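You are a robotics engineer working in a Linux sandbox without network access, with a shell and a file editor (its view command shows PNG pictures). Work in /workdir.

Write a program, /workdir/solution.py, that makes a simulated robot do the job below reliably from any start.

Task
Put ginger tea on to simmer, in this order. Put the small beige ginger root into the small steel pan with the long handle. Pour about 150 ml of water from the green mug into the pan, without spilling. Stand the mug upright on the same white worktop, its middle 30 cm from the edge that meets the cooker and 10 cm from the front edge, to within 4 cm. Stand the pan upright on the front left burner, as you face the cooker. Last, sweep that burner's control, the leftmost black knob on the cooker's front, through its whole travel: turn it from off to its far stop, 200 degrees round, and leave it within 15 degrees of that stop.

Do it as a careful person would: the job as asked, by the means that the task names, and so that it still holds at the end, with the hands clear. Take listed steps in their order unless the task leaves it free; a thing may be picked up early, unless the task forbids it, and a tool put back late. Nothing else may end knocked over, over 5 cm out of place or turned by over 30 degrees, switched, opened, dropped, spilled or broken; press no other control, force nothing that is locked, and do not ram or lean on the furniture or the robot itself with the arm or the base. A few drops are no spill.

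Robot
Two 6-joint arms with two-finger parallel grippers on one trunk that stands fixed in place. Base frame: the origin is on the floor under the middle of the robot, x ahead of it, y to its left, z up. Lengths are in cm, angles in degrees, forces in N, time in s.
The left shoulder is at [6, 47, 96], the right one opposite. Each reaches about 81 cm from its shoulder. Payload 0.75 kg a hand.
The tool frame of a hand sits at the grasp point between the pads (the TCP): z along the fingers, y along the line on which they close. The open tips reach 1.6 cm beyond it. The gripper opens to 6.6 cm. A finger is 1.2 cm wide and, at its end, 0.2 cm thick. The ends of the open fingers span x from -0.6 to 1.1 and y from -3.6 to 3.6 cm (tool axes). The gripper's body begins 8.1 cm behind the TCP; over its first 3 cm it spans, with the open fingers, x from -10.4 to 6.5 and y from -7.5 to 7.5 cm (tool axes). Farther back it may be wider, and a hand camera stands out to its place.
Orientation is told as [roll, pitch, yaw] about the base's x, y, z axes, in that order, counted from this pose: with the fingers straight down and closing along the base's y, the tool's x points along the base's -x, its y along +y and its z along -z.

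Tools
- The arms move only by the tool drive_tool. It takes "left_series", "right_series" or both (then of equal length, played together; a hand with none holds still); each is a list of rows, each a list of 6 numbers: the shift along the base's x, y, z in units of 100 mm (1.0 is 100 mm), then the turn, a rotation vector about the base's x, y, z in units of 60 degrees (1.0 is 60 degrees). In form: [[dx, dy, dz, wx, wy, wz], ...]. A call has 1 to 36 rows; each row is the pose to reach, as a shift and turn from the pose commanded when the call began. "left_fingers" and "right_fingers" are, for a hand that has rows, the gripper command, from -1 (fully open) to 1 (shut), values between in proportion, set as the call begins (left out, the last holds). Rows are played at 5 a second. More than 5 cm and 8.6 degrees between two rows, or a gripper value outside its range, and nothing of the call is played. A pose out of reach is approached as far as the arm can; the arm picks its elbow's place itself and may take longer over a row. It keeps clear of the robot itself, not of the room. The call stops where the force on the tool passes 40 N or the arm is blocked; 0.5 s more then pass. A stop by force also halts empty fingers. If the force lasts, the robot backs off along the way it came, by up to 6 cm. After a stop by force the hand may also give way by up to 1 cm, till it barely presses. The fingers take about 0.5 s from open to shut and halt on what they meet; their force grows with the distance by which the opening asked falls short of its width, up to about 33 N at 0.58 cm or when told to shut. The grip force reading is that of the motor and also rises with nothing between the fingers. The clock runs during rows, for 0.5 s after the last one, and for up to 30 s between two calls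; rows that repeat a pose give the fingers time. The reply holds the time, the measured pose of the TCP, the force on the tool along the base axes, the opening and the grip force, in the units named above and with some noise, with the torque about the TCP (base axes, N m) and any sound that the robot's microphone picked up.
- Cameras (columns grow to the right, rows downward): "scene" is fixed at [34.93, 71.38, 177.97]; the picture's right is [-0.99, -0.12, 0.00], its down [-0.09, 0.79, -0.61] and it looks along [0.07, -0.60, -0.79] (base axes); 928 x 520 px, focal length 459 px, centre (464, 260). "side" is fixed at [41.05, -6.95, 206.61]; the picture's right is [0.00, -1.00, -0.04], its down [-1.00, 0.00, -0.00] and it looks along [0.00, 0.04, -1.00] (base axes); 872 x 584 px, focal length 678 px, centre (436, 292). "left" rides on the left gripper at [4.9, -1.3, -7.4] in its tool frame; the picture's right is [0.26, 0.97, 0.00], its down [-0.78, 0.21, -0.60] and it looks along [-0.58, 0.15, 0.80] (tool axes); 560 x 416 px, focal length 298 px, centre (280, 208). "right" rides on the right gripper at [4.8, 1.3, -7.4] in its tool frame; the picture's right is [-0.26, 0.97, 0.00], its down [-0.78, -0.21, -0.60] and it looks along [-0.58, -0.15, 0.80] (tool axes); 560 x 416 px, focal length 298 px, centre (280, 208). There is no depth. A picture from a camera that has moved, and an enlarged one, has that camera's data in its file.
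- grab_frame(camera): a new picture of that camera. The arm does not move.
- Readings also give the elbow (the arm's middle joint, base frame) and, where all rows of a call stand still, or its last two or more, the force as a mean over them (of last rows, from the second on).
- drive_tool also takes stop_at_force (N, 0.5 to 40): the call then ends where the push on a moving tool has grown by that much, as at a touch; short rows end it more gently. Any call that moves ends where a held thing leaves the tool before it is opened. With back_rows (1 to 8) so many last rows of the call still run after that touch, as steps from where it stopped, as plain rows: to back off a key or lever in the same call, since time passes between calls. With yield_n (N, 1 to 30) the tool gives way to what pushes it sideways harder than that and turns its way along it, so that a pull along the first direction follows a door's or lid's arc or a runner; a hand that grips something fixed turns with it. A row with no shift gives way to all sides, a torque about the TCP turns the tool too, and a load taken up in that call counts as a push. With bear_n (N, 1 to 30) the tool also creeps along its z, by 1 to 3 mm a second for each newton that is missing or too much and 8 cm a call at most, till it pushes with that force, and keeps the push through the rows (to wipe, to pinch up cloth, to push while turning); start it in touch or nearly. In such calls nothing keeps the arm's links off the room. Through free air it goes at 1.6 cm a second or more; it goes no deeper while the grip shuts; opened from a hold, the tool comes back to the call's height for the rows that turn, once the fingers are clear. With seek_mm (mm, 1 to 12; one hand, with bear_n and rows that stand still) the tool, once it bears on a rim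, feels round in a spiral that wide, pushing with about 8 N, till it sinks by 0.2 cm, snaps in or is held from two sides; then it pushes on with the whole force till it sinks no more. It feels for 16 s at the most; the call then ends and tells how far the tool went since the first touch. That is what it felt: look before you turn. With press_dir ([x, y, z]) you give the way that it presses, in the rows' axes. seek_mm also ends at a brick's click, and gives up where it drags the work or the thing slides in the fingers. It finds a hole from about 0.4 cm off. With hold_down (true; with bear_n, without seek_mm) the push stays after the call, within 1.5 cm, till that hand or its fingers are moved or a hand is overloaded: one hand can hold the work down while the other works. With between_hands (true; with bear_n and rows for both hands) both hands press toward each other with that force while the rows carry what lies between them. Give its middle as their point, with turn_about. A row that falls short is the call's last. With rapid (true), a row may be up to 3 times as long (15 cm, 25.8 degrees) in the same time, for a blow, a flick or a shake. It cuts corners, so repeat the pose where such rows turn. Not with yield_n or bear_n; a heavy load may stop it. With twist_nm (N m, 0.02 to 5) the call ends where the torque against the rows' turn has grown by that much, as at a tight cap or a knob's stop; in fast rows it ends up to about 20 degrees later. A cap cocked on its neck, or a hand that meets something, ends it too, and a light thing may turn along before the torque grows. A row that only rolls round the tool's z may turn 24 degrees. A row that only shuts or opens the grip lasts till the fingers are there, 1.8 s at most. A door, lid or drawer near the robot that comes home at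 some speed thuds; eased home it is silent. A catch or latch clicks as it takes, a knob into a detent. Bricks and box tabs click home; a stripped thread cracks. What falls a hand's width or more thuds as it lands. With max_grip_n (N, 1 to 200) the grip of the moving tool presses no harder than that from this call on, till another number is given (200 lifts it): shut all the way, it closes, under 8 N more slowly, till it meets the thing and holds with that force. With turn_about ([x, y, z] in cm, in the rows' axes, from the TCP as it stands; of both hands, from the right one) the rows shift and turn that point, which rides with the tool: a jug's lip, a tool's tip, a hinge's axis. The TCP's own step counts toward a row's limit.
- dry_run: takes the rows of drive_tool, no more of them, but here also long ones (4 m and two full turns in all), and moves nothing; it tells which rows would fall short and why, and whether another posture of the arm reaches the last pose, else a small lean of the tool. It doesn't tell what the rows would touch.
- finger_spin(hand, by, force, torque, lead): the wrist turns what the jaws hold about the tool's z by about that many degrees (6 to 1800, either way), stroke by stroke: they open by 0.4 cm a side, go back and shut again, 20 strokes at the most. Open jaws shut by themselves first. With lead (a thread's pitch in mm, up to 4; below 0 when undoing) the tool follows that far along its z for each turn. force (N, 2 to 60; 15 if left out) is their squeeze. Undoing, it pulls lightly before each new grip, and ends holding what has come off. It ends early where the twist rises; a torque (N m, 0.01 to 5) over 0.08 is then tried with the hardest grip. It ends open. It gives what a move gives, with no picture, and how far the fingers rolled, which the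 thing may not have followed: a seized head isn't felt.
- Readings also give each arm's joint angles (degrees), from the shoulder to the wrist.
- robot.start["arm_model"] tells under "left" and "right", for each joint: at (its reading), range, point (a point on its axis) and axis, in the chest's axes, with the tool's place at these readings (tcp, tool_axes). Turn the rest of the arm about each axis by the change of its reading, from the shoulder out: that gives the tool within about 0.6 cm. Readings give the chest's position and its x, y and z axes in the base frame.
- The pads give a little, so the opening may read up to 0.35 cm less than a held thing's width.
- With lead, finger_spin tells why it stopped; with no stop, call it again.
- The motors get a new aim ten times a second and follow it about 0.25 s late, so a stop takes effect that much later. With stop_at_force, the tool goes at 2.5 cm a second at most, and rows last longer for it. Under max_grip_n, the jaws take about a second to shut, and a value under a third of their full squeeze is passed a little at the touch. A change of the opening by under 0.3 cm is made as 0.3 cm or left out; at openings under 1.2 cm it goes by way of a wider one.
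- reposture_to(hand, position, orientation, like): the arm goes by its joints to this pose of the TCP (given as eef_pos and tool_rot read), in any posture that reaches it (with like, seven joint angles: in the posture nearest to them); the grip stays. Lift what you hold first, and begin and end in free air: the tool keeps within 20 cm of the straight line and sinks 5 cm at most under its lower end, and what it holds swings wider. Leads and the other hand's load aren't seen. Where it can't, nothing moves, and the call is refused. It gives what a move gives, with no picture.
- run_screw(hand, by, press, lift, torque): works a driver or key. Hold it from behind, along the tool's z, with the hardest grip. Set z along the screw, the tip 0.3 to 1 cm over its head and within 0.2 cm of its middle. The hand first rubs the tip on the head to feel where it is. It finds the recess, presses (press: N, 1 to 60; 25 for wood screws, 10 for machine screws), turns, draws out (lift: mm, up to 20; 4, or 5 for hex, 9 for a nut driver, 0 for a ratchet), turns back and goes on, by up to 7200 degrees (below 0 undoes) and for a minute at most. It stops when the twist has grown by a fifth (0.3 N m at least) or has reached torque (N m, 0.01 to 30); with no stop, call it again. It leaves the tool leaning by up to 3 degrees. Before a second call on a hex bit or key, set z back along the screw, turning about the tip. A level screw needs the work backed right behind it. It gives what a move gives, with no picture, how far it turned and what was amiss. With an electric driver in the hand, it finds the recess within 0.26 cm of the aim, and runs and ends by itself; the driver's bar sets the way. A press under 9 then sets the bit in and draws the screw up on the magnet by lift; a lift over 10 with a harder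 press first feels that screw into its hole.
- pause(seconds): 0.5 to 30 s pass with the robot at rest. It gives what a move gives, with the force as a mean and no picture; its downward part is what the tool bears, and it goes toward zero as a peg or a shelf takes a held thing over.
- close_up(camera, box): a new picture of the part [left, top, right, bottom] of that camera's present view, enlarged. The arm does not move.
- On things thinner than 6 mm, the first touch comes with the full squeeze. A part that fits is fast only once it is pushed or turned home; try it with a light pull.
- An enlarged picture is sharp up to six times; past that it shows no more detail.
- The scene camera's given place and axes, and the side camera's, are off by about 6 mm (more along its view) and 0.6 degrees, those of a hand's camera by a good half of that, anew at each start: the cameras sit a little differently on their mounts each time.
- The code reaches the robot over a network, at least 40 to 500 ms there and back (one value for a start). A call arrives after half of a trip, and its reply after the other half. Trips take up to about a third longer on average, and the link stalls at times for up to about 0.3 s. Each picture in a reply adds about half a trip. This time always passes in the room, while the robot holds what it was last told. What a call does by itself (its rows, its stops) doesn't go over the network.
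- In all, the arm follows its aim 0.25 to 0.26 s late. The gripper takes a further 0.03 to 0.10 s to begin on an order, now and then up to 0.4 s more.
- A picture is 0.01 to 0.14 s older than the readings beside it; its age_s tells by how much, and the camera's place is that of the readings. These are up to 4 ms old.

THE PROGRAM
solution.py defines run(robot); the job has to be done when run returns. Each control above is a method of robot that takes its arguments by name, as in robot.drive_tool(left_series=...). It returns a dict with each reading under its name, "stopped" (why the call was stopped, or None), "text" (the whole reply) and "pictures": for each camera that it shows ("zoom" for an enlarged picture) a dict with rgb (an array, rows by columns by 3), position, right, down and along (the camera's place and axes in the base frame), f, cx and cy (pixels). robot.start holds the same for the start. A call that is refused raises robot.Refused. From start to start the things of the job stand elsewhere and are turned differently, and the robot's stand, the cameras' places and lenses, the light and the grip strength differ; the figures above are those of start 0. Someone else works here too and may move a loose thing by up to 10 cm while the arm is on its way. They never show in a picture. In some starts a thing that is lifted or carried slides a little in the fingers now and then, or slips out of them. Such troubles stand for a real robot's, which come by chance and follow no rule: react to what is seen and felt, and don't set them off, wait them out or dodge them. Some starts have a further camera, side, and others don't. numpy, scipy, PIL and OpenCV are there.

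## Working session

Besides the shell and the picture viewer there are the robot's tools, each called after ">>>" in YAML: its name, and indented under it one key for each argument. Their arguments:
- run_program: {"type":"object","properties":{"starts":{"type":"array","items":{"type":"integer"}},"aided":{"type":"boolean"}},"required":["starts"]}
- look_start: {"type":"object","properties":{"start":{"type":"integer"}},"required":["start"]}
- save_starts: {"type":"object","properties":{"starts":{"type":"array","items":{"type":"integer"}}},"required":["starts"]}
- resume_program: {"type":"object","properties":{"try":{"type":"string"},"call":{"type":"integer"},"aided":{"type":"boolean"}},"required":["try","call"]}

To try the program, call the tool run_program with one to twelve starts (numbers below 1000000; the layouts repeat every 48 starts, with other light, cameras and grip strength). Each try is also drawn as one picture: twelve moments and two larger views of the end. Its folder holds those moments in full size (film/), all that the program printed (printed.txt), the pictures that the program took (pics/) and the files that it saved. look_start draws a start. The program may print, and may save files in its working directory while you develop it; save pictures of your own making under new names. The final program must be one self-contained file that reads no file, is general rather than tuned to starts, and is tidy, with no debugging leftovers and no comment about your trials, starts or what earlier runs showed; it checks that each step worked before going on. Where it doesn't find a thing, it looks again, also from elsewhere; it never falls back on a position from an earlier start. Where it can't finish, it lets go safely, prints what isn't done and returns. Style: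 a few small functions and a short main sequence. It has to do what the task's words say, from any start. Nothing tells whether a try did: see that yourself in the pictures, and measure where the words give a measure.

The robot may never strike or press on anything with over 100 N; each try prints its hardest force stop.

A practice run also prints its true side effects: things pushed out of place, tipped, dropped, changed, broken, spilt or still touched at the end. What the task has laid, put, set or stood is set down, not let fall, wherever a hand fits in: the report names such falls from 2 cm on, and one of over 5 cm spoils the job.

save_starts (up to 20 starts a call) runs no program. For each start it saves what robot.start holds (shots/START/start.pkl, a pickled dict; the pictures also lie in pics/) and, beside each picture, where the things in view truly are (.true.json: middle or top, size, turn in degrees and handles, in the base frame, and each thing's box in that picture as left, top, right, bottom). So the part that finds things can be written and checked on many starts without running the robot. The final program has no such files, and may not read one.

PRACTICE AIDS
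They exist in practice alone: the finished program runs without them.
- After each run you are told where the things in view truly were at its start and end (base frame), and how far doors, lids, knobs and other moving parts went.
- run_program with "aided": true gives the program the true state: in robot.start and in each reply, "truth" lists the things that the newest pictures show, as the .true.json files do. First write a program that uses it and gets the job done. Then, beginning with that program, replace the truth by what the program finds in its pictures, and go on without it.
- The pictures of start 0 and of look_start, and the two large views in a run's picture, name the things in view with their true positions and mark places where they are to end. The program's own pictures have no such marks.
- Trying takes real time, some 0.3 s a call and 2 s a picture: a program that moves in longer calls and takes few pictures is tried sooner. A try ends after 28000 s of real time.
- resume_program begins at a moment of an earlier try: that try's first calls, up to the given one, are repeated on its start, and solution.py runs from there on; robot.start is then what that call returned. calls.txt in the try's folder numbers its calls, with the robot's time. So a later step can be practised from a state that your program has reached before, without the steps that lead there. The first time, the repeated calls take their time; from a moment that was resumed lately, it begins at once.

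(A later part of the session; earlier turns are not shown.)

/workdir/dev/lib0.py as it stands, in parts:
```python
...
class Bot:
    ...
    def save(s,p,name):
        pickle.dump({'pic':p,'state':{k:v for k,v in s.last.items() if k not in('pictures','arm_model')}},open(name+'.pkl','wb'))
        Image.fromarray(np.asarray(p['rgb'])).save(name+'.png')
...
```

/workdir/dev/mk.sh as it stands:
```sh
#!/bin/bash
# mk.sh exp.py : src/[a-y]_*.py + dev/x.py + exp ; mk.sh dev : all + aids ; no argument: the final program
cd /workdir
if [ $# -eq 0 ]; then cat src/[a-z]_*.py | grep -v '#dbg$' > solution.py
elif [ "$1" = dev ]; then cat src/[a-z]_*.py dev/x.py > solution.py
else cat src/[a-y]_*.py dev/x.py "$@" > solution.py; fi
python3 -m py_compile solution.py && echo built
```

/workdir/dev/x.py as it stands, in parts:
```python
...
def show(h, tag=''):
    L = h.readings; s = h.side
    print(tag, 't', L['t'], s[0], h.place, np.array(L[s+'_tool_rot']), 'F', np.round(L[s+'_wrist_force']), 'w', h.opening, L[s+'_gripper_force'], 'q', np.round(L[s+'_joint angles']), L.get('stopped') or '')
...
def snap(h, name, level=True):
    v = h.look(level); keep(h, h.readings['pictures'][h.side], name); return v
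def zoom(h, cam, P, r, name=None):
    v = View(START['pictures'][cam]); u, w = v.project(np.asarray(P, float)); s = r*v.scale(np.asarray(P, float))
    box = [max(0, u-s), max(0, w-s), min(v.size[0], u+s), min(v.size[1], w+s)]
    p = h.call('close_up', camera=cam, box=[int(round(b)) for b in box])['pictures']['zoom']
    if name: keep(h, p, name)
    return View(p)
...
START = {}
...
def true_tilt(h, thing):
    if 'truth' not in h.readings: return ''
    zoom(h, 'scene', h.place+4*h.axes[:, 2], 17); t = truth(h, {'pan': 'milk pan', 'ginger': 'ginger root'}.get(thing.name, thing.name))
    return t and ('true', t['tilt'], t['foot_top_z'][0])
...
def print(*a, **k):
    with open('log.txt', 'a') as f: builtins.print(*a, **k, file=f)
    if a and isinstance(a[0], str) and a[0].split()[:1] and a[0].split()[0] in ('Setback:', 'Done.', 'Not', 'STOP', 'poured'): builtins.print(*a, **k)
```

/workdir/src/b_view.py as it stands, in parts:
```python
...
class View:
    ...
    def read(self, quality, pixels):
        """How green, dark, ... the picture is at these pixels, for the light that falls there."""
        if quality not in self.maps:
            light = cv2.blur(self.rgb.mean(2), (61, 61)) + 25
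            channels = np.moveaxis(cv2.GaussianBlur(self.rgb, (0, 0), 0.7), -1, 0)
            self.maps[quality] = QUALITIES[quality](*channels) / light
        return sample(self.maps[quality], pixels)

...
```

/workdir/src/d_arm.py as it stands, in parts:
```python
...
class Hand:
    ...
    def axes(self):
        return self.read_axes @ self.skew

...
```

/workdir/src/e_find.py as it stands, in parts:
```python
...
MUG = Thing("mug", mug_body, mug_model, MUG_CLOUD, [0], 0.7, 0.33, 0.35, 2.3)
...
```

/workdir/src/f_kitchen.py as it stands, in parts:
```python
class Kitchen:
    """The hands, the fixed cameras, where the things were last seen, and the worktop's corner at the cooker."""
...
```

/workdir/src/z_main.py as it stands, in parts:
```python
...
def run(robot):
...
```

>>> run_program:
  starts: [144,145,146,147,148,150,166,167,169,171,174,187]

```text
start 144: the program ran to its end; ended at 459 s after 270 calls; force stops 1, the hardest at 40 N; side effects: ginger root was let fall 4 cm into its place; picture: runs/061_start144/film.png
truly, at the start (base frame, cm): ginger root middle [43.6, 0.8, 92.4], turned -80.0 degrees; milk pan middle [61.9, 1.8, 96.3], turned -125.0 degrees; mug middle [48.5, 12.9, 96.1], turned 150.0 degrees; left worktop top [54.0, 23.0, 91.4], turned -90.0 degrees; front left ring top [56.5, -26.5, 94.6], turned -90.0 degrees; front left knob middle [36.8, -22.9, 85.3], turned to 0.0 degrees (shut 0.0, open 200.0); back left knob middle [36.8, -34.0, 85.3], turned to 0.0 degrees (shut 0.0, open 200.0); burner cap middle [56.5, -26.5, 92.7], turned -90.0 degrees
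truly, at the end (base frame, cm): ginger root middle [56.6, -25.6, 96.2], turned -34.0 degrees; milk pan middle [50.9, -32.1, 99.5], turned -125.0 degrees; mug middle [50.4, 21.6, 96.1], turned 164.0 degrees; left worktop top [54.0, 23.0, 91.4], turned -90.0 degrees; front left ring top [56.5, -26.5, 94.6], turned -90.0 degrees; front left knob middle [36.8, -22.9, 85.3], turned to 199.7 degrees (shut 0.0, open 200.0); back right knob middle [36.8, -60.0, 85.3], turned to 0.0 degrees (shut 0.0, open 200.0); back left knob middle [36.8, -34.0, 85.3], turned to 0.0 degrees (shut 0.0, open 200.0); front right knob middle [36.8, -71.1, 85.3], turned to 0.0 degrees (shut 0.0, open 200.0); burner cap middle [56.5, -67.5, 92.7], turned -90.0 degrees; burner cap middle [56.5, -26.5, 92.7], turned -90.0 degrees
truly, parts that move: front left knob turns from 0 (shut) to 200 (open) degrees: 0 at the start, 0 to 200 on the way, 199.7 at the end; back left knob turns from 0 (shut) to 200 (open) degrees: 0 at the start, 0 to 0 on the way, 0 at the end; back right knob turns from 0 (shut) to 200 (open) degrees: 0 at the start, 0 to 0 on the way, 0 at the end; front right knob turns from 0 (shut) to 200 (open) degrees: 0 at the start, 0 to 0 on the way, 0 at the end; utensil drawer slides from 0 (shut) to 400 (open) mm: 0 at the start, 0 to 0 on the way, 0 at the end; oven door turns from 0 (shut) to 88 (open) degrees: -0 at the start, -0 to -0 on the way, -0 at the end
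Setback: the mug doesn't show in the hand
Done.

start 145: the program ran to its end; ended at 488 s after 291 calls; force stops 3, the hardest at 40 N; side effects: none; picture: runs/061_start145/film.png
truly, at the start (base frame, cm): ginger root middle [33.5, -2.9, 92.4], turned 70.0 degrees; milk pan middle [51.9, 1.9, 96.3], turned -125.0 degrees; mug middle [38.4, 12.9, 96.1], turned 150.0 degrees; left worktop top [44.0, 23.0, 91.4], turned -90.0 degrees; front left ring top [46.5, -26.5, 94.6], turned -90.0 degrees; front left knob middle [26.8, -22.9, 85.3], turned to 0.0 degrees (shut 0.0, open 200.0); back right knob middle [26.8, -60.0, 85.3], turned to 0.0 degrees (shut 0.0, open 200.0); back left knob middle [26.8, -34.0, 85.3], turned to 0.0 degrees (shut 0.0, open 200.0); burner cap middle [46.5, -67.5, 92.7], turned -90.0 degrees; burner cap middle [46.5, -26.5, 92.7], turned -90.0 degrees; right hob grate middle [58.2, -64.6, 92.7], turned -90.0 degrees; front right knob middle [26.8, -71.1, 85.3], turned to 0.0 degrees (shut 0.0, open 200.0); left hob grate middle [58.2, -29.4, 92.7], turned -90.0 degrees; orange middle [64.9, 29.8, 98.0], turned -54.0 degrees; orange middle [70.2, 35.9, 99.2], turned -110.0 degrees
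truly, at the end (base frame, cm): ginger root middle [46.0, -24.4, 96.1], turned 140.0 degrees; milk pan middle [41.2, -31.4, 99.5], turned -124.0 degrees; mug middle [40.9, 22.0, 96.1], turned 157.0 degrees; left worktop top [44.0, 23.0, 91.4], turned -90.0 degrees; front left ring top [46.5, -26.5, 94.6], turned -90.0 degrees; front left knob middle [26.8, -22.9, 85.3], turned to 200.0 degrees (shut 0.0, open 200.0); back right knob middle [26.8, -60.0, 85.3], turned to 0.0 degrees (shut 0.0, open 200.0); back left knob middle [26.8, -34.0, 85.3], turned to 0.0 degrees (shut 0.0, open 200.0); burner cap middle [46.5, -67.5, 92.7], turned -90.0 degrees; burner cap middle [46.5, -26.5, 92.7], turned -90.0 degrees; front right knob middle [26.8, -71.1, 85.3], turned to 0.0 degrees (shut 0.0, open 200.0); right hob grate middle [58.2, -64.6, 92.7], turned -90.0 degrees; left hob grate middle [58.1, -29.4, 92.7], turned -90.0 degrees; orange middle [64.9, 29.9, 98.0], turned -54.0 degrees
truly, parts that move: front left knob turns from 0 (shut) to 200 (open) degrees: 0 at the start, 0 to 200 on the way, 200 at the end; back right knob turns from 0 (shut) to 200 (open) degrees: 0 at the start, 0 to 0 on the way, 0 at the end; back left knob turns from 0 (shut) to 200 (open) degrees: 0 at the start, 0 to 0 on the way, 0 at the end; front right knob turns from 0 (shut) to 200 (open) degrees: 0 at the start, 0 to 0 on the way, 0 at the end; utensil drawer slides from 0 (shut) to 400 (open) mm: 0 at the start, 0 to 0 on the way, 0 at the end; oven door turns from 0 (shut) to 88 (open) degrees: -0 at the start, -0 to -0 on the way, -0 at the end
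Setback: the pan's handle isn't before the fingers
Setback: the pan's handle isn't before the fingers
Setback: the pan's handle isn't before the fingers
Setback: the pan's handle isn't before the fingers
Done.

start 146: the program ran to its end; ended at 370 s after 221 calls; force stops 0; side effects: ginger root was let fall 4 cm into its place; picture: runs/061_start146/film.png
truly, at the start (base frame, cm): ginger root middle [38.5, -6.6, 92.4], turned 97.0 degrees; milk pan middle [56.9, -3.2, 96.3], turned -125.0 degrees; mug middle [43.5, 7.9, 96.1], turned 150.0 degrees; left worktop top [49.0, 18.0, 91.4], turned -90.0 degrees; front left ring top [51.5, -31.5, 94.6], turned -90.0 degrees; front left knob middle [31.8, -27.9, 85.3], turned to 0.0 degrees (shut 0.0, open 200.0); burner cap middle [51.5, -31.5, 92.7], turned -90.0 degrees; back left knob middle [31.8, -39.0, 85.3], turned to 0.0 degrees (shut 0.0, open 200.0)
truly, at the end (base frame, cm): ginger root middle [51.4, -30.5, 96.1], turned 133.0 degrees; milk pan middle [46.6, -37.0, 99.5], turned -125.0 degrees; mug middle [45.7, 16.3, 96.1], turned 168.0 degrees; left worktop top [49.0, 18.0, 91.4], turned -90.0 degrees; front left ring top [51.5, -31.5, 94.6], turned -90.0 degrees; front left knob middle [31.8, -27.9, 85.3], turned to 200.0 degrees (shut 0.0, open 200.0); back left knob middle [31.8, -39.0, 85.3], turned to 0.0 degrees (shut 0.0, open 200.0); back right knob middle [31.8, -65.0, 85.3], turned to 0.0 degrees (shut 0.0, open 200.0); burner cap middle [51.5, -31.5, 92.7], turned -90.0 degrees; burner cap middle [51.5, -72.5, 92.7], turned -90.0 degrees; front right knob middle [31.8, -76.1, 85.3], turned to 0.0 degrees (shut 0.0, open 200.0); left hob grate middle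 [63.1, -34.4, 92.7], turned -90.0 degrees
truly, parts that move: front left knob turns from 0 (shut) to 200 (open) degrees: 0 at the start, 0 to 200 on the way, 200 at the end; back left knob turns from 0 (shut) to 200 (open) degrees: 0 at the start, 0 to 0 on the way, 0 at the end; back right knob turns from 0 (shut) to 200 (open) degrees: 0 at the start, 0 to 0 on the way, 0 at the end; front right knob turns from 0 (shut) to 200 (open) degrees: 0 at the start, 0 to 0 on the way, 0 at the end; utensil drawer slides from 0 (shut) to 400 (open) mm: 0 at the start, 0 to 0 on the way, 0 at the end; oven door turns from 0 (shut) to 88 (open) degrees: -0 at the start, -0 to -0 on the way, -0 at the end
Done.

start 147: the program ran to its end; ended at 253 s after 164 calls; force stops 1, the hardest at 46 N; side effects: mug tipped; spilled 191 ml or g; something was spilt; picture: runs/061_start147/film.png
truly, at the start (base frame, cm): ginger root middle [39.0, 11.7, 92.4], turned -78.0 degrees; milk pan middle [56.9, 16.9, 96.3], turned -125.0 degrees; mug middle [43.4, 27.9, 96.1], turned 150.0 degrees; left worktop top [49.0, 38.0, 91.4], turned -90.0 degrees; front left ring top [51.5, -11.5, 94.6], turned -90.0 degrees; front left knob middle [31.8, -7.9, 85.3], turned to 0.0 degrees (shut 0.0, open 200.0); back right knob middle [31.8, -45.0, 85.3], turned to 0.0 degrees (shut 0.0, open 200.0); front right knob middle [31.8, -56.1, 85.3], turned to 0.0 degrees (shut 0.0, open 200.0); burner cap middle [51.5, -52.5, 92.7], turned -90.0 degrees; right hob grate middle [63.2, -49.6, 92.7], turned -90.0 degrees; back left knob middle [31.8, -19.0, 85.3], turned to 0.0 degrees (shut 0.0, open 200.0)
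truly, at the end (base frame, cm): ginger root middle [60.5, 23.9, 92.9], turned -26.0 degrees; milk pan middle [56.5, 17.1, 96.3], turned -123.0 degrees; mug middle [43.6, 29.7, 94.5], turned 144.0 degrees; left worktop top [49.0, 38.0, 91.4], turned -90.0 degrees; front left ring top [51.5, -11.5, 94.6], turned -90.0 degrees; front left knob middle [31.8, -7.9, 85.3], turned to 0.0 degrees (shut 0.0, open 200.0); back right knob middle [31.8, -45.0, 85.3], turned to 0.0 degrees (shut 0.0, open 200.0); front right knob middle [31.8, -56.1, 85.3], turned to 0.0 degrees (shut 0.0, open 200.0); burner cap middle [51.5, -52.5, 92.7], turned -90.0 degrees; back left knob middle [31.8, -19.0, 85.3], turned to 0.0 degrees (shut 0.0, open 200.0); right hob grate middle [63.2, -49.6, 92.7], turned -90.0 degrees
truly, parts that move: front left knob turns from 0 (shut) to 200 (open) degrees: 0 at the start, 0 to 0 on the way, 0 at the end; back right knob turns from 0 (shut) to 200 (open) degrees: 0 at the start, 0 to 0 on the way, 0 at the end; front right knob turns from 0 (shut) to 200 (open) degrees: 0 at the start, 0 to 0 on the way, 0 at the end; back left knob turns from 0 (shut) to 200 (open) degrees: 0 at the start, 0 to 0 on the way, 0 at the end; utensil drawer slides from 0 (shut) to 400 (open) mm: 0 at the start, 0 to 0 on the way, 0 at the end
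Setback: the mug doesn't show in the hand
Setback: the mug wasn't found
Setback: the mug wasn't found
Setback: the mug wasn't found
Setback: the mug wasn't found
Setback: the mug wasn't found
Not done: the water into the pan and the mug to its place; the pan onto the burner; the knob to its far stop

start 148: the program ran to its end; ended at 379 s after 243 calls; force stops 1, the hardest at 42 N; side effects: none; picture: runs/061_start148/film.png
truly, at the start (base frame, cm): ginger root middle [35.0, 9.2, 92.4], turned 86.0 degrees; milk pan middle [51.9, 11.9, 96.3], turned -125.0 degrees; mug middle [38.4, 22.9, 96.1], turned 150.0 degrees; left worktop top [44.0, 33.0, 91.4], turned -90.0 degrees; front left ring top [46.5, -16.5, 94.6], turned -90.0 degrees; front left knob middle [26.8, -12.9, 85.3], turned to 0.0 degrees (shut 0.0, open 200.0); burner cap middle [46.5, -57.5, 92.7], turned -90.0 degrees; back right knob middle [26.8, -50.0, 85.3], turned to 0.0 degrees (shut 0.0, open 200.0); front right knob middle [26.8, -61.1, 85.3], turned to 0.0 degrees (shut 0.0, open 200.0); right hob grate middle [58.2, -54.6, 92.7], turned -90.0 degrees; back left knob middle [26.8, -24.0, 85.3], turned to 0.0 degrees (shut 0.0, open 200.0); burner cap middle [46.5, -16.5, 92.7], turned -90.0 degrees; pink gerbera middle [71.2, 8.6, 115.6], turned -90.0 degrees; apple middle [65.5, 25.2, 97.5], turned -104.0 degrees; pink gerbera middle [71.4, 13.8, 115.3], turned -90.0 degrees; left hob grate middle [58.2, -19.4, 92.7], turned -90.0 degrees
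truly, at the end (base frame, cm): ginger root middle [46.4, -17.2, 96.1], turned 146.0 degrees; milk pan middle [42.0, -23.4, 99.5], turned -129.0 degrees; mug middle [40.4, 30.6, 96.1], turned 165.0 degrees; left worktop top [44.0, 33.0, 91.4], turned -90.0 degrees; front left ring top [46.5, -16.5, 94.6], turned -90.0 degrees; front left knob middle [26.8, -12.9, 85.3], turned to 200.0 degrees (shut 0.0, open 200.0); back right knob middle [26.8, -50.0, 85.3], turned to 0.0 degrees (shut 0.0, open 200.0); burner cap middle [46.5, -57.5, 92.7], turned -90.0 degrees; front right knob middle [26.8, -61.1, 85.3], turned to 0.0 degrees (shut 0.0, open 200.0); right hob grate middle [58.2, -54.6, 92.7], turned -90.0 degrees; back left knob middle [26.8, -24.0, 85.3], turned to 0.0 degrees (shut 0.0, open 200.0); orange middle [64.9, 39.8, 98.0], turned -54.0 degrees; burner cap middle [46.5, -16.5, 92.7], turned -90.0 degrees; left hob grate middle [58.2, -19.3, 92.7], turned -90.0 degrees
truly, parts that move: front left knob turns from 0 (shut) to 200 (open) degrees: 0 at the start, 0 to 200 on the way, 200 at the end; back right knob turns from 0 (shut) to 200 (open) degrees: 0 at the start, 0 to 0 on the way, 0 at the end; front right knob turns from 0 (shut) to 200 (open) degrees: 0 at the start, 0 to 0 on the way, 0 at the end; back left knob turns from 0 (shut) to 200 (open) degrees: 0 at the start, 0 to 0 on the way, 0 at the end; utensil drawer slides from 0 (shut) to 400 (open) mm: 0 at the start, 0 to 0 on the way, 0 at the end; oven door turns from 0 (shut) to 88 (open) degrees: -0 at the start, -0 to -0 on the way, -0 at the end
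Done.

start 150: the program ran to its end; ended at 335 s after 223 calls; force stops 0; side effects: ginger root was let fall 3 cm into its place; picture: runs/061_start150/film.png
truly, at the start (base frame, cm): ginger root middle [34.6, -10.2, 92.4], turned 92.0 degrees; milk pan middle [51.9, -8.1, 96.3], turned -125.0 degrees; mug middle [38.4, 2.9, 96.1], turned 150.0 degrees; left worktop top [44.0, 13.0, 91.4], turned -90.0 degrees; front left ring top [46.5, -36.5, 94.6], turned -90.0 degrees; front left knob middle [26.8, -32.9, 85.3], turned to 0.0 degrees (shut 0.0, open 200.0); burner cap middle [46.5, -36.5, 92.7], turned -90.0 degrees; pink gerbera middle [71.2, -11.4, 115.6], turned -90.0 degrees; back left knob middle [26.8, -44.0, 85.3], turned to 0.0 degrees (shut 0.0, open 200.0); pink gerbera middle [71.4, -6.2, 115.3], turned -90.0 degrees
truly, at the end (base frame, cm): ginger root middle [45.6, -36.2, 96.1], turned 127.0 degrees; milk pan middle [41.3, -42.6, 99.5], turned -125.0 degrees; mug middle [40.8, 12.0, 96.1], turned 158.0 degrees; left worktop top [44.0, 13.0, 91.4], turned -90.0 degrees; front left ring top [46.5, -36.5, 94.6], turned -90.0 degrees; front left knob middle [26.8, -32.9, 85.3], turned to 200.0 degrees (shut 0.0, open 200.0); back left knob middle [26.8, -44.0, 85.3], turned to 0.0 degrees (shut 0.0, open 200.0); burner cap middle [46.5, -36.5, 92.7], turned -90.0 degrees; left hob grate middle [58.2, -39.3, 92.7], turned -90.0 degrees; back right knob middle [26.8, -70.0, 85.3], turned to 0.0 degrees (shut 0.0, open 200.0); burner cap middle [46.5, -77.5, 92.7], turned -90.0 degrees
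truly, parts that move: front left knob turns from 0 (shut) to 200 (open) degrees: 0 at the start, 0 to 200 on the way, 200 at the end; back left knob turns from 0 (shut) to 200 (open) degrees: 0 at the start, 0 to 0 on the way, 0 at the end; back right knob turns from 0 (shut) to 200 (open) degrees: 0 at the start, 0 to 0 on the way, 0 at the end; utensil drawer slides from 0 (shut) to 400 (open) mm: 0 at the start, 0 to 0 on the way, 0 at the end; front right knob turns from 0 (shut) to 200 (open) degrees: 0 at the start, 0 to 0 on the way, 0 at the end; oven door turns from 0 (shut) to 88 (open) degrees: -0 at the start, -0 to -0 on the way, -0 at the end
Done.

start 166: the program ran to its end; ended at 458 s after 256 calls; force stops 4, the hardest at 40 N; side effects: none; picture: runs/061_start166/film.png
truly, at the start (base frame, cm): ginger root middle [43.7, 1.2, 92.4], turned -77.0 degrees; milk pan middle [61.9, 1.9, 96.3], turned -125.0 degrees; mug middle [48.4, 12.9, 96.1], turned 150.0 degrees; left worktop top [54.0, 23.0, 91.4], turned -90.0 degrees; front left ring top [56.5, -26.5, 94.6], turned -90.0 degrees; front left knob middle [36.8, -22.9, 85.3], turned to 0.0 degrees (shut 0.0, open 200.0); back right knob middle [36.8, -60.0, 85.3], turned to 0.0 degrees (shut 0.0, open 200.0); back left knob middle [36.8, -34.0, 85.3], turned to 0.0 degrees (shut 0.0, open 200.0); front right knob middle [36.8, -71.1, 85.3], turned to 0.0 degrees (shut 0.0, open 200.0); burner cap middle [56.5, -67.5, 92.7], turned -90.0 degrees; burner cap middle [56.5, -26.5, 92.7], turned -90.0 degrees
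truly, at the end (base frame, cm): ginger root middle [57.2, -28.0, 96.1], turned -43.0 degrees; milk pan middle [51.9, -32.8, 99.5], turned -131.0 degrees; mug middle [50.0, 21.2, 96.1], turned 150.0 degrees; left worktop top [54.0, 23.0, 91.4], turned -90.0 degrees; front left ring top [56.5, -26.5, 94.6], turned -90.0 degrees; front left knob middle [36.8, -22.9, 85.3], turned to 200.0 degrees (shut 0.0, open 200.0); back right knob middle [36.8, -60.0, 85.3], turned to 0.0 degrees (shut 0.0, open 200.0); back left knob middle [36.8, -34.0, 85.3], turned to 0.0 degrees (shut 0.0, open 200.0); front right knob middle [36.8, -71.1, 85.3], turned to 0.0 degrees (shut 0.0, open 200.0); burner cap middle [56.5, -67.5, 92.7], turned -90.0 degrees; burner cap middle [56.5, -26.5, 92.7], turned -90.0 degrees
truly, parts that move: front left knob turns from 0 (shut) to 200 (open) degrees: 0 at the start, 0 to 200 on the way, 200 at the end; back right knob turns from 0 (shut) to 200 (open) degrees: 0 at the start, 0 to 0 on the way, 0 at the end; back left knob turns from 0 (shut) to 200 (open) degrees: 0 at the start, 0 to 0 on the way, 0 at the end; front right knob turns from 0 (shut) to 200 (open) degrees: 0 at the start, 0 to 0 on the way, 0 at the end; utensil drawer slides from 0 (shut) to 400 (open) mm: 0 at the start, 0 to 0 on the way, 0 at the end; oven door turns from 0 (shut) to 88 (open) degrees: -0 at the start, -0 to -0 on the way, -0 at the end
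Setback: the mug can't be tilted
Done.

start 167: the program ran to its end; ended at 423 s after 238 calls; force stops 0; side effects: none; picture: runs/061_start167/film.png
truly, at the start (base frame, cm): ginger root middle [33.2, 16.6, 92.4], turned -69.0 degrees; milk pan middle [51.9, 16.9, 96.3], turned -125.0 degrees; mug middle [38.4, 27.9, 96.1], turned 150.0 degrees; left worktop top [44.0, 38.0, 91.4], turned -90.0 degrees; front left ring top [46.5, -11.5, 94.6], turned -90.0 degrees; front left knob middle [26.8, -7.9, 85.3], turned to 0.0 degrees (shut 0.0, open 200.0); burner cap middle [46.5, -52.5, 92.7], turned -90.0 degrees; back right knob middle [26.8, -45.0, 85.3], turned to 0.0 degrees (shut 0.0, open 200.0); front right knob middle [26.8, -56.1, 85.3], turned to 0.0 degrees (shut 0.0, open 200.0); right hob grate middle [58.2, -49.6, 92.7], turned -90.0 degrees; back left knob middle [26.8, -19.0, 85.3], turned to 0.0 degrees (shut 0.0, open 200.0); pink gerbera middle [71.2, 13.6, 115.6], turned -90.0 degrees
truly, at the end (base frame, cm): ginger root middle [45.1, -10.8, 96.1], turned -23.0 degrees; milk pan middle [41.3, -17.3, 99.5], turned -126.0 degrees; mug middle [40.9, 36.8, 96.1], turned 163.0 degrees; left worktop top [44.0, 38.0, 91.4], turned -90.0 degrees; front left ring top [46.5, -11.5, 94.6], turned -90.0 degrees; front left knob middle [26.8, -7.9, 85.3], turned to 200.0 degrees (shut 0.0, open 200.0); burner cap middle [46.5, -52.5, 92.7], turned -90.0 degrees; back right knob middle [26.8, -45.0, 85.3], turned to 0.0 degrees (shut 0.0, open 200.0); front right knob middle [26.8, -56.1, 85.3], turned to 0.0 degrees (shut 0.0, open 200.0); right hob grate middle [58.2, -49.6, 92.7], turned -90.0 degrees; orange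 middle [64.9, 44.8, 98.0], turned -54.0 degrees; back left knob middle [26.8, -19.0, 85.3], turned to 0.0 degrees (shut 0.0, open 200.0)
truly, parts that move: front left knob turns from 0 (shut) to 200 (open) degrees: 0 at the start, 0 to 200 on the way, 200 at the end; back right knob turns from 0 (shut) to 200 (open) degrees: 0 at the start, 0 to 0 on the way, 0 at the end; front right knob turns from 0 (shut) to 200 (open) degrees: 0 at the start, 0 to 0 on the way, 0 at the end; back left knob turns from 0 (shut) to 200 (open) degrees: 0 at the start, 0 to 0 on the way, 0 at the end; utensil drawer slides from 0 (shut) to 400 (open) mm: 0 at the start, 0 to 0 on the way, 0 at the end; oven door turns from 0 (shut) to 88 (open) degrees: -0 at the start, -0 to -0 on the way, -0 at the end
Done.

start 169: the program ran to its end; ended at 366 s after 222 calls; force stops 0; side effects: ginger root was let fall 3 cm into its place; picture: runs/061_start169/film.png
truly, at the start (base frame, cm): ginger root middle [43.6, 1.6, 92.4], turned -80.0 degrees; milk pan middle [61.9, 1.9, 96.3], turned -125.0 degrees; mug middle [48.4, 12.9, 96.1], turned 150.0 degrees; left worktop top [54.0, 23.0, 91.4], turned -90.0 degrees; front left ring top [56.5, -26.5, 94.6], turned -90.0 degrees; front left knob middle [36.8, -22.9, 85.3], turned to 0.0 degrees (shut 0.0, open 200.0); back left knob middle [36.8, -34.0, 85.3], turned to 0.0 degrees (shut 0.0, open 200.0); back right knob middle [36.8, -60.0, 85.3], turned to 0.0 degrees (shut 0.0, open 200.0); front right knob middle [36.8, -71.1, 85.3], turned to 0.0 degrees (shut 0.0, open 200.0); burner cap middle [56.5, -26.5, 92.7], turned -90.0 degrees; burner cap middle [56.5, -67.5, 92.7], turned -90.0 degrees
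truly, at the end (base frame, cm): ginger root middle [56.4, -27.7, 96.1], turned -39.0 degrees; milk pan middle [51.2, -33.0, 99.5], turned -126.0 degrees; mug middle [51.6, 22.6, 96.1], turned 156.0 degrees; left worktop top [54.0, 23.0, 91.4], turned -90.0 degrees; front left ring top [56.5, -26.5, 94.6], turned -90.0 degrees; front left knob middle [36.8, -22.9, 85.3], turned to 199.9 degrees (shut 0.0, open 200.0); back left knob middle [36.8, -34.0, 85.3], turned to 0.0 degrees (shut 0.0, open 200.0); back right knob middle [36.8, -60.0, 85.3], turned to 0.0 degrees (shut 0.0, open 200.0); front right knob middle [36.8, -71.1, 85.3], turned to 0.0 degrees (shut 0.0, open 200.0); burner cap middle [56.5, -26.5, 92.7], turned -90.0 degrees; burner cap middle [56.5, -67.5, 92.7], turned -90.0 degrees
truly, parts that move: front left knob turns from 0 (shut) to 200 (open) degrees: 0 at the start, 0 to 199.9 on the way, 199.9 at the end; back left knob turns from 0 (shut) to 200 (open) degrees: 0 at the start, 0 to 0 on the way, 0 at the end; back right knob turns from 0 (shut) to 200 (open) degrees: 0 at the start, 0 to 0 on the way, 0 at the end; front right knob turns from 0 (shut) to 200 (open) degrees: 0 at the start, 0 to 0 on the way, 0 at the end; utensil drawer slides from 0 (shut) to 400 (open) mm: 0 at the start, 0 to 0 on the way, 0 at the end; oven door turns from 0 (shut) to 88 (open) degrees: -0 at the start, -0 to -0 on the way, -0 at the end
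Done.

start 171: the program ran to its end; ended at 405 s after 252 calls; force stops 0; side effects: none; picture: runs/061_start171/film.png
truly, at the start (base frame, cm): ginger root middle [38.2, 4.4, 92.4], turned -72.0 degrees; milk pan middle [56.9, 6.9, 96.3], turned -125.0 degrees; mug middle [43.4, 17.9, 96.1], turned 150.0 degrees; left worktop top [49.0, 28.0, 91.4], turned -90.0 degrees; front left ring top [51.5, -21.5, 94.6], turned -90.0 degrees; front left knob middle [31.8, -17.9, 85.3], turned to 0.0 degrees (shut 0.0, open 200.0); back right knob middle [31.8, -55.0, 85.3], turned to 0.0 degrees (shut 0.0, open 200.0); burner cap middle [51.5, -62.5, 92.7], turned -90.0 degrees; back left knob middle [31.8, -29.0, 85.3], turned to 0.0 degrees (shut 0.0, open 200.0); front right knob middle [31.8, -66.1, 85.3], turned to 0.0 degrees (shut 0.0, open 200.0); burner cap middle [51.5, -21.5, 92.7], turned -90.0 degrees; right hob grate middle [63.2, -59.6, 92.7], turned -90.0 degrees; left hob grate middle [63.2, -24.4, 92.7], turned -90.0 degrees
truly, at the end (base frame, cm): ginger root middle [53.1, -21.8, 96.1], turned -37.0 degrees; milk pan middle [48.1, -27.5, 99.5], turned -129.0 degrees; mug middle [46.0, 27.3, 96.1], turned 158.0 degrees; left worktop top [49.0, 28.0, 91.4], turned -90.0 degrees; front left ring top [51.5, -21.5, 94.6], turned -90.0 degrees; front left knob middle [31.8, -17.9, 85.3], turned to 200.0 degrees (shut 0.0, open 200.0); back right knob middle [31.8, -55.0, 85.3], turned to 0.0 degrees (shut 0.0, open 200.0); back left knob middle [31.8, -29.0, 85.3], turned to 0.0 degrees (shut 0.0, open 200.0); front right knob middle [31.8, -66.1, 85.3], turned to 0.0 degrees (shut 0.0, open 200.0); burner cap middle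 [51.5, -62.5, 92.7], turned -90.0 degrees; burner cap middle [51.5, -21.5, 92.7], turned -90.0 degrees; right hob grate middle [63.2, -59.6, 92.7], turned -90.0 degrees
truly, parts that move: front left knob turns from 0 (shut) to 200 (open) degrees: 0 at the start, 0 to 200 on the way, 200 at the end; back right knob turns from 0 (shut) to 200 (open) degrees: 0 at the start, 0 to 0 on the way, 0 at the end; back left knob turns from 0 (shut) to 200 (open) degrees: 0 at the start, 0 to 0 on the way, 0 at the end; front right knob turns from 0 (shut) to 200 (open) degrees: 0 at the start, 0 to 0 on the way, 0 at the end; utensil drawer slides from 0 (shut) to 400 (open) mm: 0 at the start, 0 to 0 on the way, 0 at the end; oven door turns from 0 (shut) to 88 (open) degrees: -0 at the start, -0 to -0 on the way, -0 at the end
Done.

start 174: the program ran to its end; ended at 420 s after 234 calls; force stops 0; side effects: ginger root was let fall 4 cm into its place; picture: runs/061_start174/film.png
truly, at the start (base frame, cm): ginger root middle [44.2, -2.8, 92.4], turned -79.0 degrees; milk pan middle [61.9, 1.9, 96.3], turned -125.0 degrees; mug middle [48.4, 12.9, 96.1], turned 150.0 degrees; left worktop top [54.0, 23.0, 91.4], turned -90.0 degrees; front left ring top [56.5, -26.5, 94.6], turned -90.0 degrees; front left knob middle [36.8, -22.9, 85.3], turned to 0.0 degrees (shut 0.0, open 200.0); back left knob middle [36.8, -34.0, 85.3], turned to 0.0 degrees (shut 0.0, open 200.0); back right knob middle [36.8, -60.0, 85.3], turned to 0.0 degrees (shut 0.0, open 200.0); front right knob middle [36.8, -71.1, 85.3], turned to 0.0 degrees (shut 0.0, open 200.0); burner cap middle [56.5, -26.5, 92.7], turned -90.0 degrees; burner cap middle [56.5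, -67.5, 92.7], turned -90.0 degrees
truly, at the end (base frame, cm): ginger root middle [58.9, -25.9, 96.2], turned -39.0 degrees; milk pan middle [51.8, -33.0, 99.5], turned -128.0 degrees; mug middle [50.3, 21.8, 96.1], turned 161.0 degrees; left worktop top [54.0, 23.0, 91.4], turned -90.0 degrees; front left ring top [56.5, -26.5, 94.6], turned -90.0 degrees; front left knob middle [36.8, -22.9, 85.3], turned to 199.9 degrees (shut 0.0, open 200.0); back left knob middle [36.8, -34.0, 85.3], turned to 0.0 degrees (shut 0.0, open 200.0); back right knob middle [36.8, -60.0, 85.3], turned to 0.0 degrees (shut 0.0, open 200.0); front right knob middle [36.8, -71.1, 85.3], turned to 0.0 degrees (shut 0.0, open 200.0); burner cap middle [56.5, -26.5, 92.7], turned -90.0 degrees; burner cap middle [56.5, -67.5, 92.7], turned -90.0 degrees
truly, parts that move: front left knob turns from 0 (shut) to 200 (open) degrees: 0 at the start, 0 to 199.9 on the way, 199.9 at the end; back left knob turns from 0 (shut) to 200 (open) degrees: 0 at the start, 0 to 0 on the way, 0 at the end; back right knob turns from 0 (shut) to 200 (open) degrees: 0 at the start, 0 to 0 on the way, 0 at the end; front right knob turns from 0 (shut) to 200 (open) degrees: 0 at the start, 0 to 0 on the way, 0 at the end; utensil drawer slides from 0 (shut) to 400 (open) mm: 0 at the start, 0 to 0 on the way, 0 at the end; oven door turns from 0 (shut) to 88 (open) degrees: -0 at the start, -0 to -0 on the way, -0 at the end
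Done.

start 187: the program ran to its end; ended at 362 s after 227 calls; force stops 0; side effects: none; picture: runs/061_start187/film.png
truly, at the start (base frame, cm): ginger root middle [33.3, 4.2, 92.4], turned -112.0 degrees; milk pan middle [51.9, 6.9, 96.3], turned -125.0 degrees; mug middle [38.4, 17.9, 96.1], turned 150.0 degrees; left worktop top [44.0, 28.0, 91.4], turned -90.0 degrees; front left ring top [46.5, -21.5, 94.6], turned -90.0 degrees; front left knob middle [26.8, -17.9, 85.3], turned to 0.0 degrees (shut 0.0, open 200.0); back right knob middle [26.8, -55.0, 85.3], turned to 0.0 degrees (shut 0.0, open 200.0); burner cap middle [46.5, -62.5, 92.7], turned -90.0 degrees; back left knob middle [26.8, -29.0, 85.3], turned to 0.0 degrees (shut 0.0, open 200.0); front right knob middle [26.8, -66.1, 85.3], turned to 0.0 degrees (shut 0.0, open 200.0); right hob grate middle [58.2, -59.6, 92.7], turned -90.0 degrees; burner cap middle [46.5, -21.5, 92.7], turned -90.0 degrees; left hob grate middle [58.2, -24.4, 92.7], turned -90.0 degrees; pink gerbera middle [71.2, 3.6, 115.6], turned -90.0 degrees; apple middle [65.5, 20.2, 97.5], turned -104.0 degrees; pink gerbera middle [71.4, 8.8, 115.3], turned -90.0 degrees
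truly, at the end (base frame, cm): ginger root middle [45.8, -20.2, 96.1], turned -35.0 degrees; milk pan middle [41.7, -26.7, 99.5], turned -124.0 degrees; mug middle [40.6, 27.3, 96.1], turned 155.0 degrees; left worktop top [44.0, 28.0, 91.4], turned -90.0 degrees; front left ring top [46.5, -21.5, 94.6], turned -90.0 degrees; front left knob middle [26.8, -17.9, 85.3], turned to 200.0 degrees (shut 0.0, open 200.0); back right knob middle [26.8, -55.0, 85.3], turned to 0.0 degrees (shut 0.0, open 200.0); burner cap middle [46.5, -62.5, 92.7], turned -90.0 degrees; back left knob middle [26.8, -29.0, 85.3], turned to 0.0 degrees (shut 0.0, open 200.0); front right knob middle [26.8, -66.1, 85.3], turned to 0.0 degrees (shut 0.0, open 200.0); right hob grate middle [58.2, -59.6, 92.7], turned -90.0 degrees; burner cap middle [46.5, -21.5, 92.7], turned -90.0 degrees; left hob grate middle [58.2, -24.3, 92.7], turned -90.0 degrees; orange middle [64.9, 34.8, 98.0], turned -54.0 degrees
truly, parts that move: front left knob turns from 0 (shut) to 200 (open) degrees: 0 at the start, 0 to 200 on the way, 200 at the end; back right knob turns from 0 (shut) to 200 (open) degrees: 0 at the start, 0 to 0 on the way, 0 at the end; back left knob turns from 0 (shut) to 200 (open) degrees: 0 at the start, 0 to 0 on the way, 0 at the end; front right knob turns from 0 (shut) to 200 (open) degrees: 0 at the start, 0 to 0 on the way, 0 at the end; utensil drawer slides from 0 (shut) to 400 (open) mm: 0 at the start, 0 to 0 on the way, 0 at the end; oven door turns from 0 (shut) to 88 (open) degrees: -0 at the start, -0 to -0 on the way, -0 at the end
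Done.
```

View /workdir/runs/061_start147/film.png

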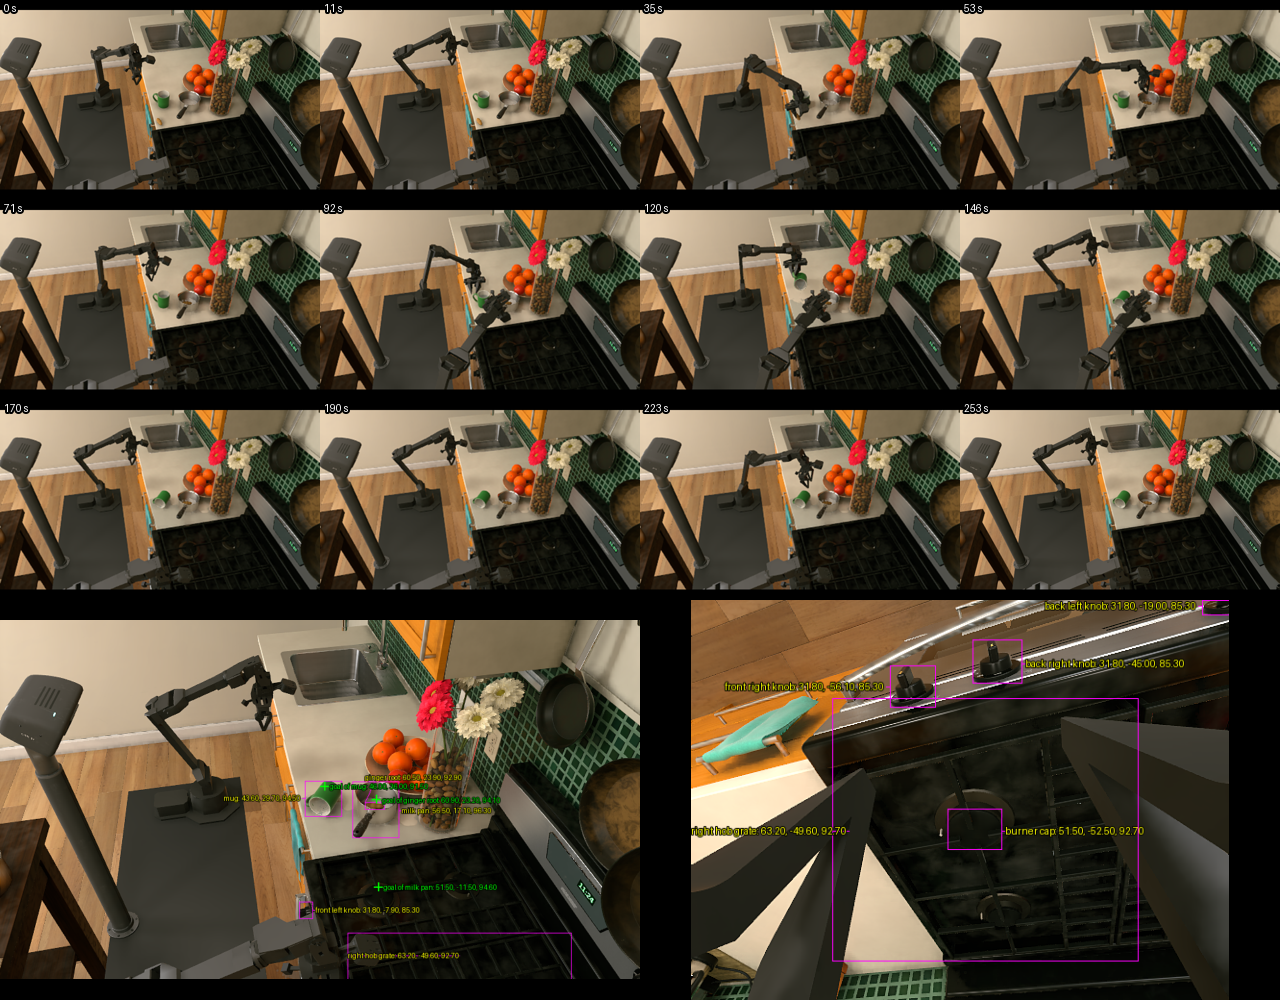

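```bash
cd /workdir; ls runs/061_start147 runs/061_start147/pics | head -80; sed -n 1,200p runs/061_start147/calls.txt | cut -c1-170 | sed -n 45,110p; cat dev/t6.py
```

```text
runs/061_start147:
calls.txt
film
film.png
pics
printed.txt
solution.py

runs/061_start147/pics:
000_left.json
000_left.png
000_right.json
000_right.png
000_scene.json
000_scene.png
000_side.json
000_side.png
003_scene.json
003_scene.png
004_zoom.json
004_zoom.png
007_left.json
007_left.png
011_scene.json
011_scene.png
012_zoom.json
012_zoom.png
016_left.json
016_left.png
021_left.json
021_left.png
033_left.json
033_left.png
048_left.json
048_left.png
051_left.json
051_left.png
052_zoom.json
052_zoom.png
056_left.json
056_left.png
057_zoom.json
057_zoom.png
062_left.json
062_left.png
063_zoom.json
063_zoom.png
067_right.json
067_right.png
071_left.json
071_left.png
076_left.json
076_left.png
088_right.json
088_right.png
089_zoom.json
089_zoom.png
111_scene.json
111_scene.png
112_zoom.json
112_zoom.png
113_side.json
113_side.png
114_zoom.json
114_zoom.png
117_left.json
117_left.png
121_left.json
121_left.png
124_left.json
124_left.png
128_scene.json
128_scene.png
129_zoom.json
129_zoom.png
130_side.json
130_side.png
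131_zoom.json
131_zoom.png
134_left.json
45 68.4 s drive_tool
46 68.6 s grab_frame
47 70.8 s close_up
48 73.0 s reposture_to
49 74.1 s drive_tool
50 75.2 s drive_tool
51 75.4 s grab_frame
52 77.8 s close_up
53 80.9 s reposture_to
54 82.0 s drive_tool
55 82.3 s grab_frame
56 86.6 s reposture_to
57 88.3 s drive_tool
58 88.6 s grab_frame
59 91.1 s drive_tool
60 92.2 s drive_tool
61 93.3 s drive_tool
62 93.5 s grab_frame
63 95.7 s drive_tool
64 96.8 s drive_tool
65 98.8 s drive_tool
66 101.3 s drive_tool
67 103.3 s drive_tool
68 104.8 s drive_tool
69 107.5 s drive_tool
70 110.9 s drive_tool
71 111.1 s grab_frame
72 111.5 s close_up
73 116.6 s drive_tool
74 120.2 s drive_tool
75 123.5 s drive_tool
76 124.9 s drive_tool
77 126.0 s drive_tool
78 128.7 s drive_tool
79 130.5 s drive_tool
80 131.8 s drive_tool
81 134.5 s drive_tool
82 136.3 s drive_tool
83 138.6 s drive_tool
84 141.0 s drive_tool
85 142.9 s drive_tool
86 145.6 s reposture_to
87 146.7 s drive_tool
88 149.1 s reposture_to
89 150.2 s drive_tool
90 150.4 s grab_frame
91 150.8 s close_up
92 153.2 s grab_frame
93 153.6 s close_up
94 156.5 s reposture_to
95 157.6 s drive_tool
96 157.9 s grab_frame
97 160.5 s reposture_to
98 161.6 s drive_tool
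99 161.8 s grab_frame
100 164.8 s reposture_to
101 165.9 s drive_tool
102 166.1 s grab_frame
103 168.9 s reposture_to
104 170.0 s drive_tool
105 170.2 s grab_frame
106 170.6 s close_up
107 173.0 s grab_frame
108 173.3 s close_up
109 176.3 s reposture_to
110 177.4 s drive_tool
from pv import *
import sys, re
ims=[]; run=None
for a in sys.argv[1:]:
    if not re.fullmatch(r'\d+(-\d+)?',a): run=a; continue
    lo,hi=int(a.split('-')[0]),int(a.split('-')[-1])
    for n in range(lo,hi+1):
        try: d=pk(run,n)
        except FileNotFoundError: continue
        im=(255*(np.asarray(d['pic']['rgb'])/255)**.7).astype(np.uint8)
        im=im[::-1,::-1].copy() if im.shape[:2]==(416,560) else cv2.resize(im,None,fx=416/im.shape[0],fy=416/im.shape[0],interpolation=cv2.INTER_AREA)
        if im.shape[1]>560: k=(im.shape[1]-560)//2; im=im[:,k:k+560].copy()
        cv2.putText(im,run[4:]+' %d'%n,(4,16),0,.6,(255,255,0),2); ims.append(im)
paste(ims,'/workdir/dev/a.png',1700)
```

```bash
cd /workdir; cat > dev/m.py <<'E'
import sys,cv2,numpy as np,glob
from PIL import Image
ims=[];run=None
for a in sys.argv[1:]:
    if 'start' in a: run=a; continue
    fs=sorted(glob.glob(f'/workdir/runs/{run}/pics/{int(a):03d}_*.png')) if a.isdigit() else [f'/workdir/runs/{run}/film/{a}']
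    for f in fs:
        im=np.asarray(Image.open(f).convert('RGB')); im=(255*(im/255)**.75).astype(np.uint8)
        im=im[::-1,::-1].copy() if im.shape[:2]==(416,560) else cv2.resize(im,None,fx=416/im.shape[0],fy=416/im.shape[0],interpolation=cv2.INTER_AREA)
        if im.shape[1]>560: k=(im.shape[1]-560)//2; im=im[:,k:k+560].copy()
        im=np.pad(im,((0,0),(0,560-im.shape[1]),(0,0)))
        cv2.putText(im,run[4:]+' '+a,(4,16),0,.6,(255,255,0),2); ims.append(im)
while len(ims)%3: ims.append(np.zeros_like(ims[0]))
Image.fromarray(np.vstack([np.hstack(ims[i:i+3]) for i in range(0,len(ims),3)])).save('/workdir/dev/a.png')
E
python3 dev/m.py 061_start147 62 67 71 76 88 89; ls runs/061_start147/film
```

```text
00_0s.png
01_11s.png
02_35s.png
03_53s.png
04_71s.png
05_92s.png
06_120s.png
07_146s.png
08_170s.png
09_190s.png
10_223s.png
11_253s.png
```

View /workdir/dev/a.png

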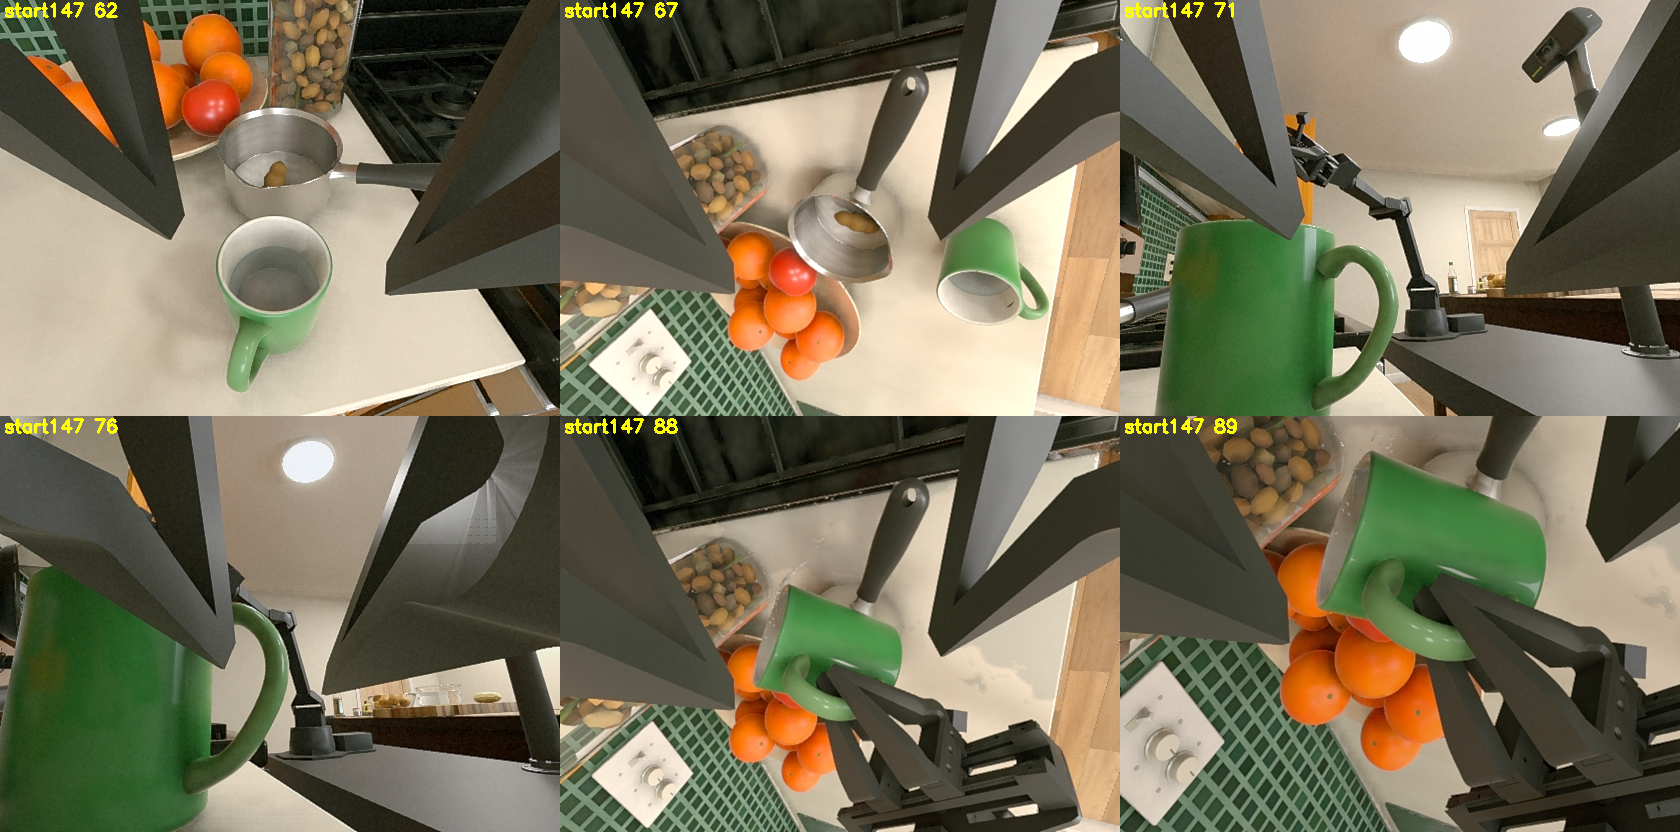

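```bash
cd /workdir; cat > dev/e30.py <<'E'

def run(robot):
    START.update(robot.start)
    K = Kitchen(robot); h = K.left
    show(h, 'resumed')
    builtins.print(robot.start.get('text', '')[:900])
    builtins.print(true_tilt(h, MUG))
    snap(h, 'own', False)
    zoom(h, 'scene', h.place+2*h.axes[:, 2], 12, 'sc'); zoom(h, 'side', h.place+2*h.axes[:, 2], 12, 'si')
    builtins.print(open('log.txt').read())
E
sed -i "s/    K = Kitchen(robot); h = K.left/    START['pictures'] = {c: robot.grab_frame(camera=c)['pictures'][c] for c in ('scene', 'side')}\n    h, r = hands(robot)/" dev/e30.py; dev/mk.sh dev/e30.py; head -3 runs/061_start147/calls.txt
```

```text
built
1 1.9 s reposture_to
2 3.0 s drive_tool
3 3.2 s grab_frame
```

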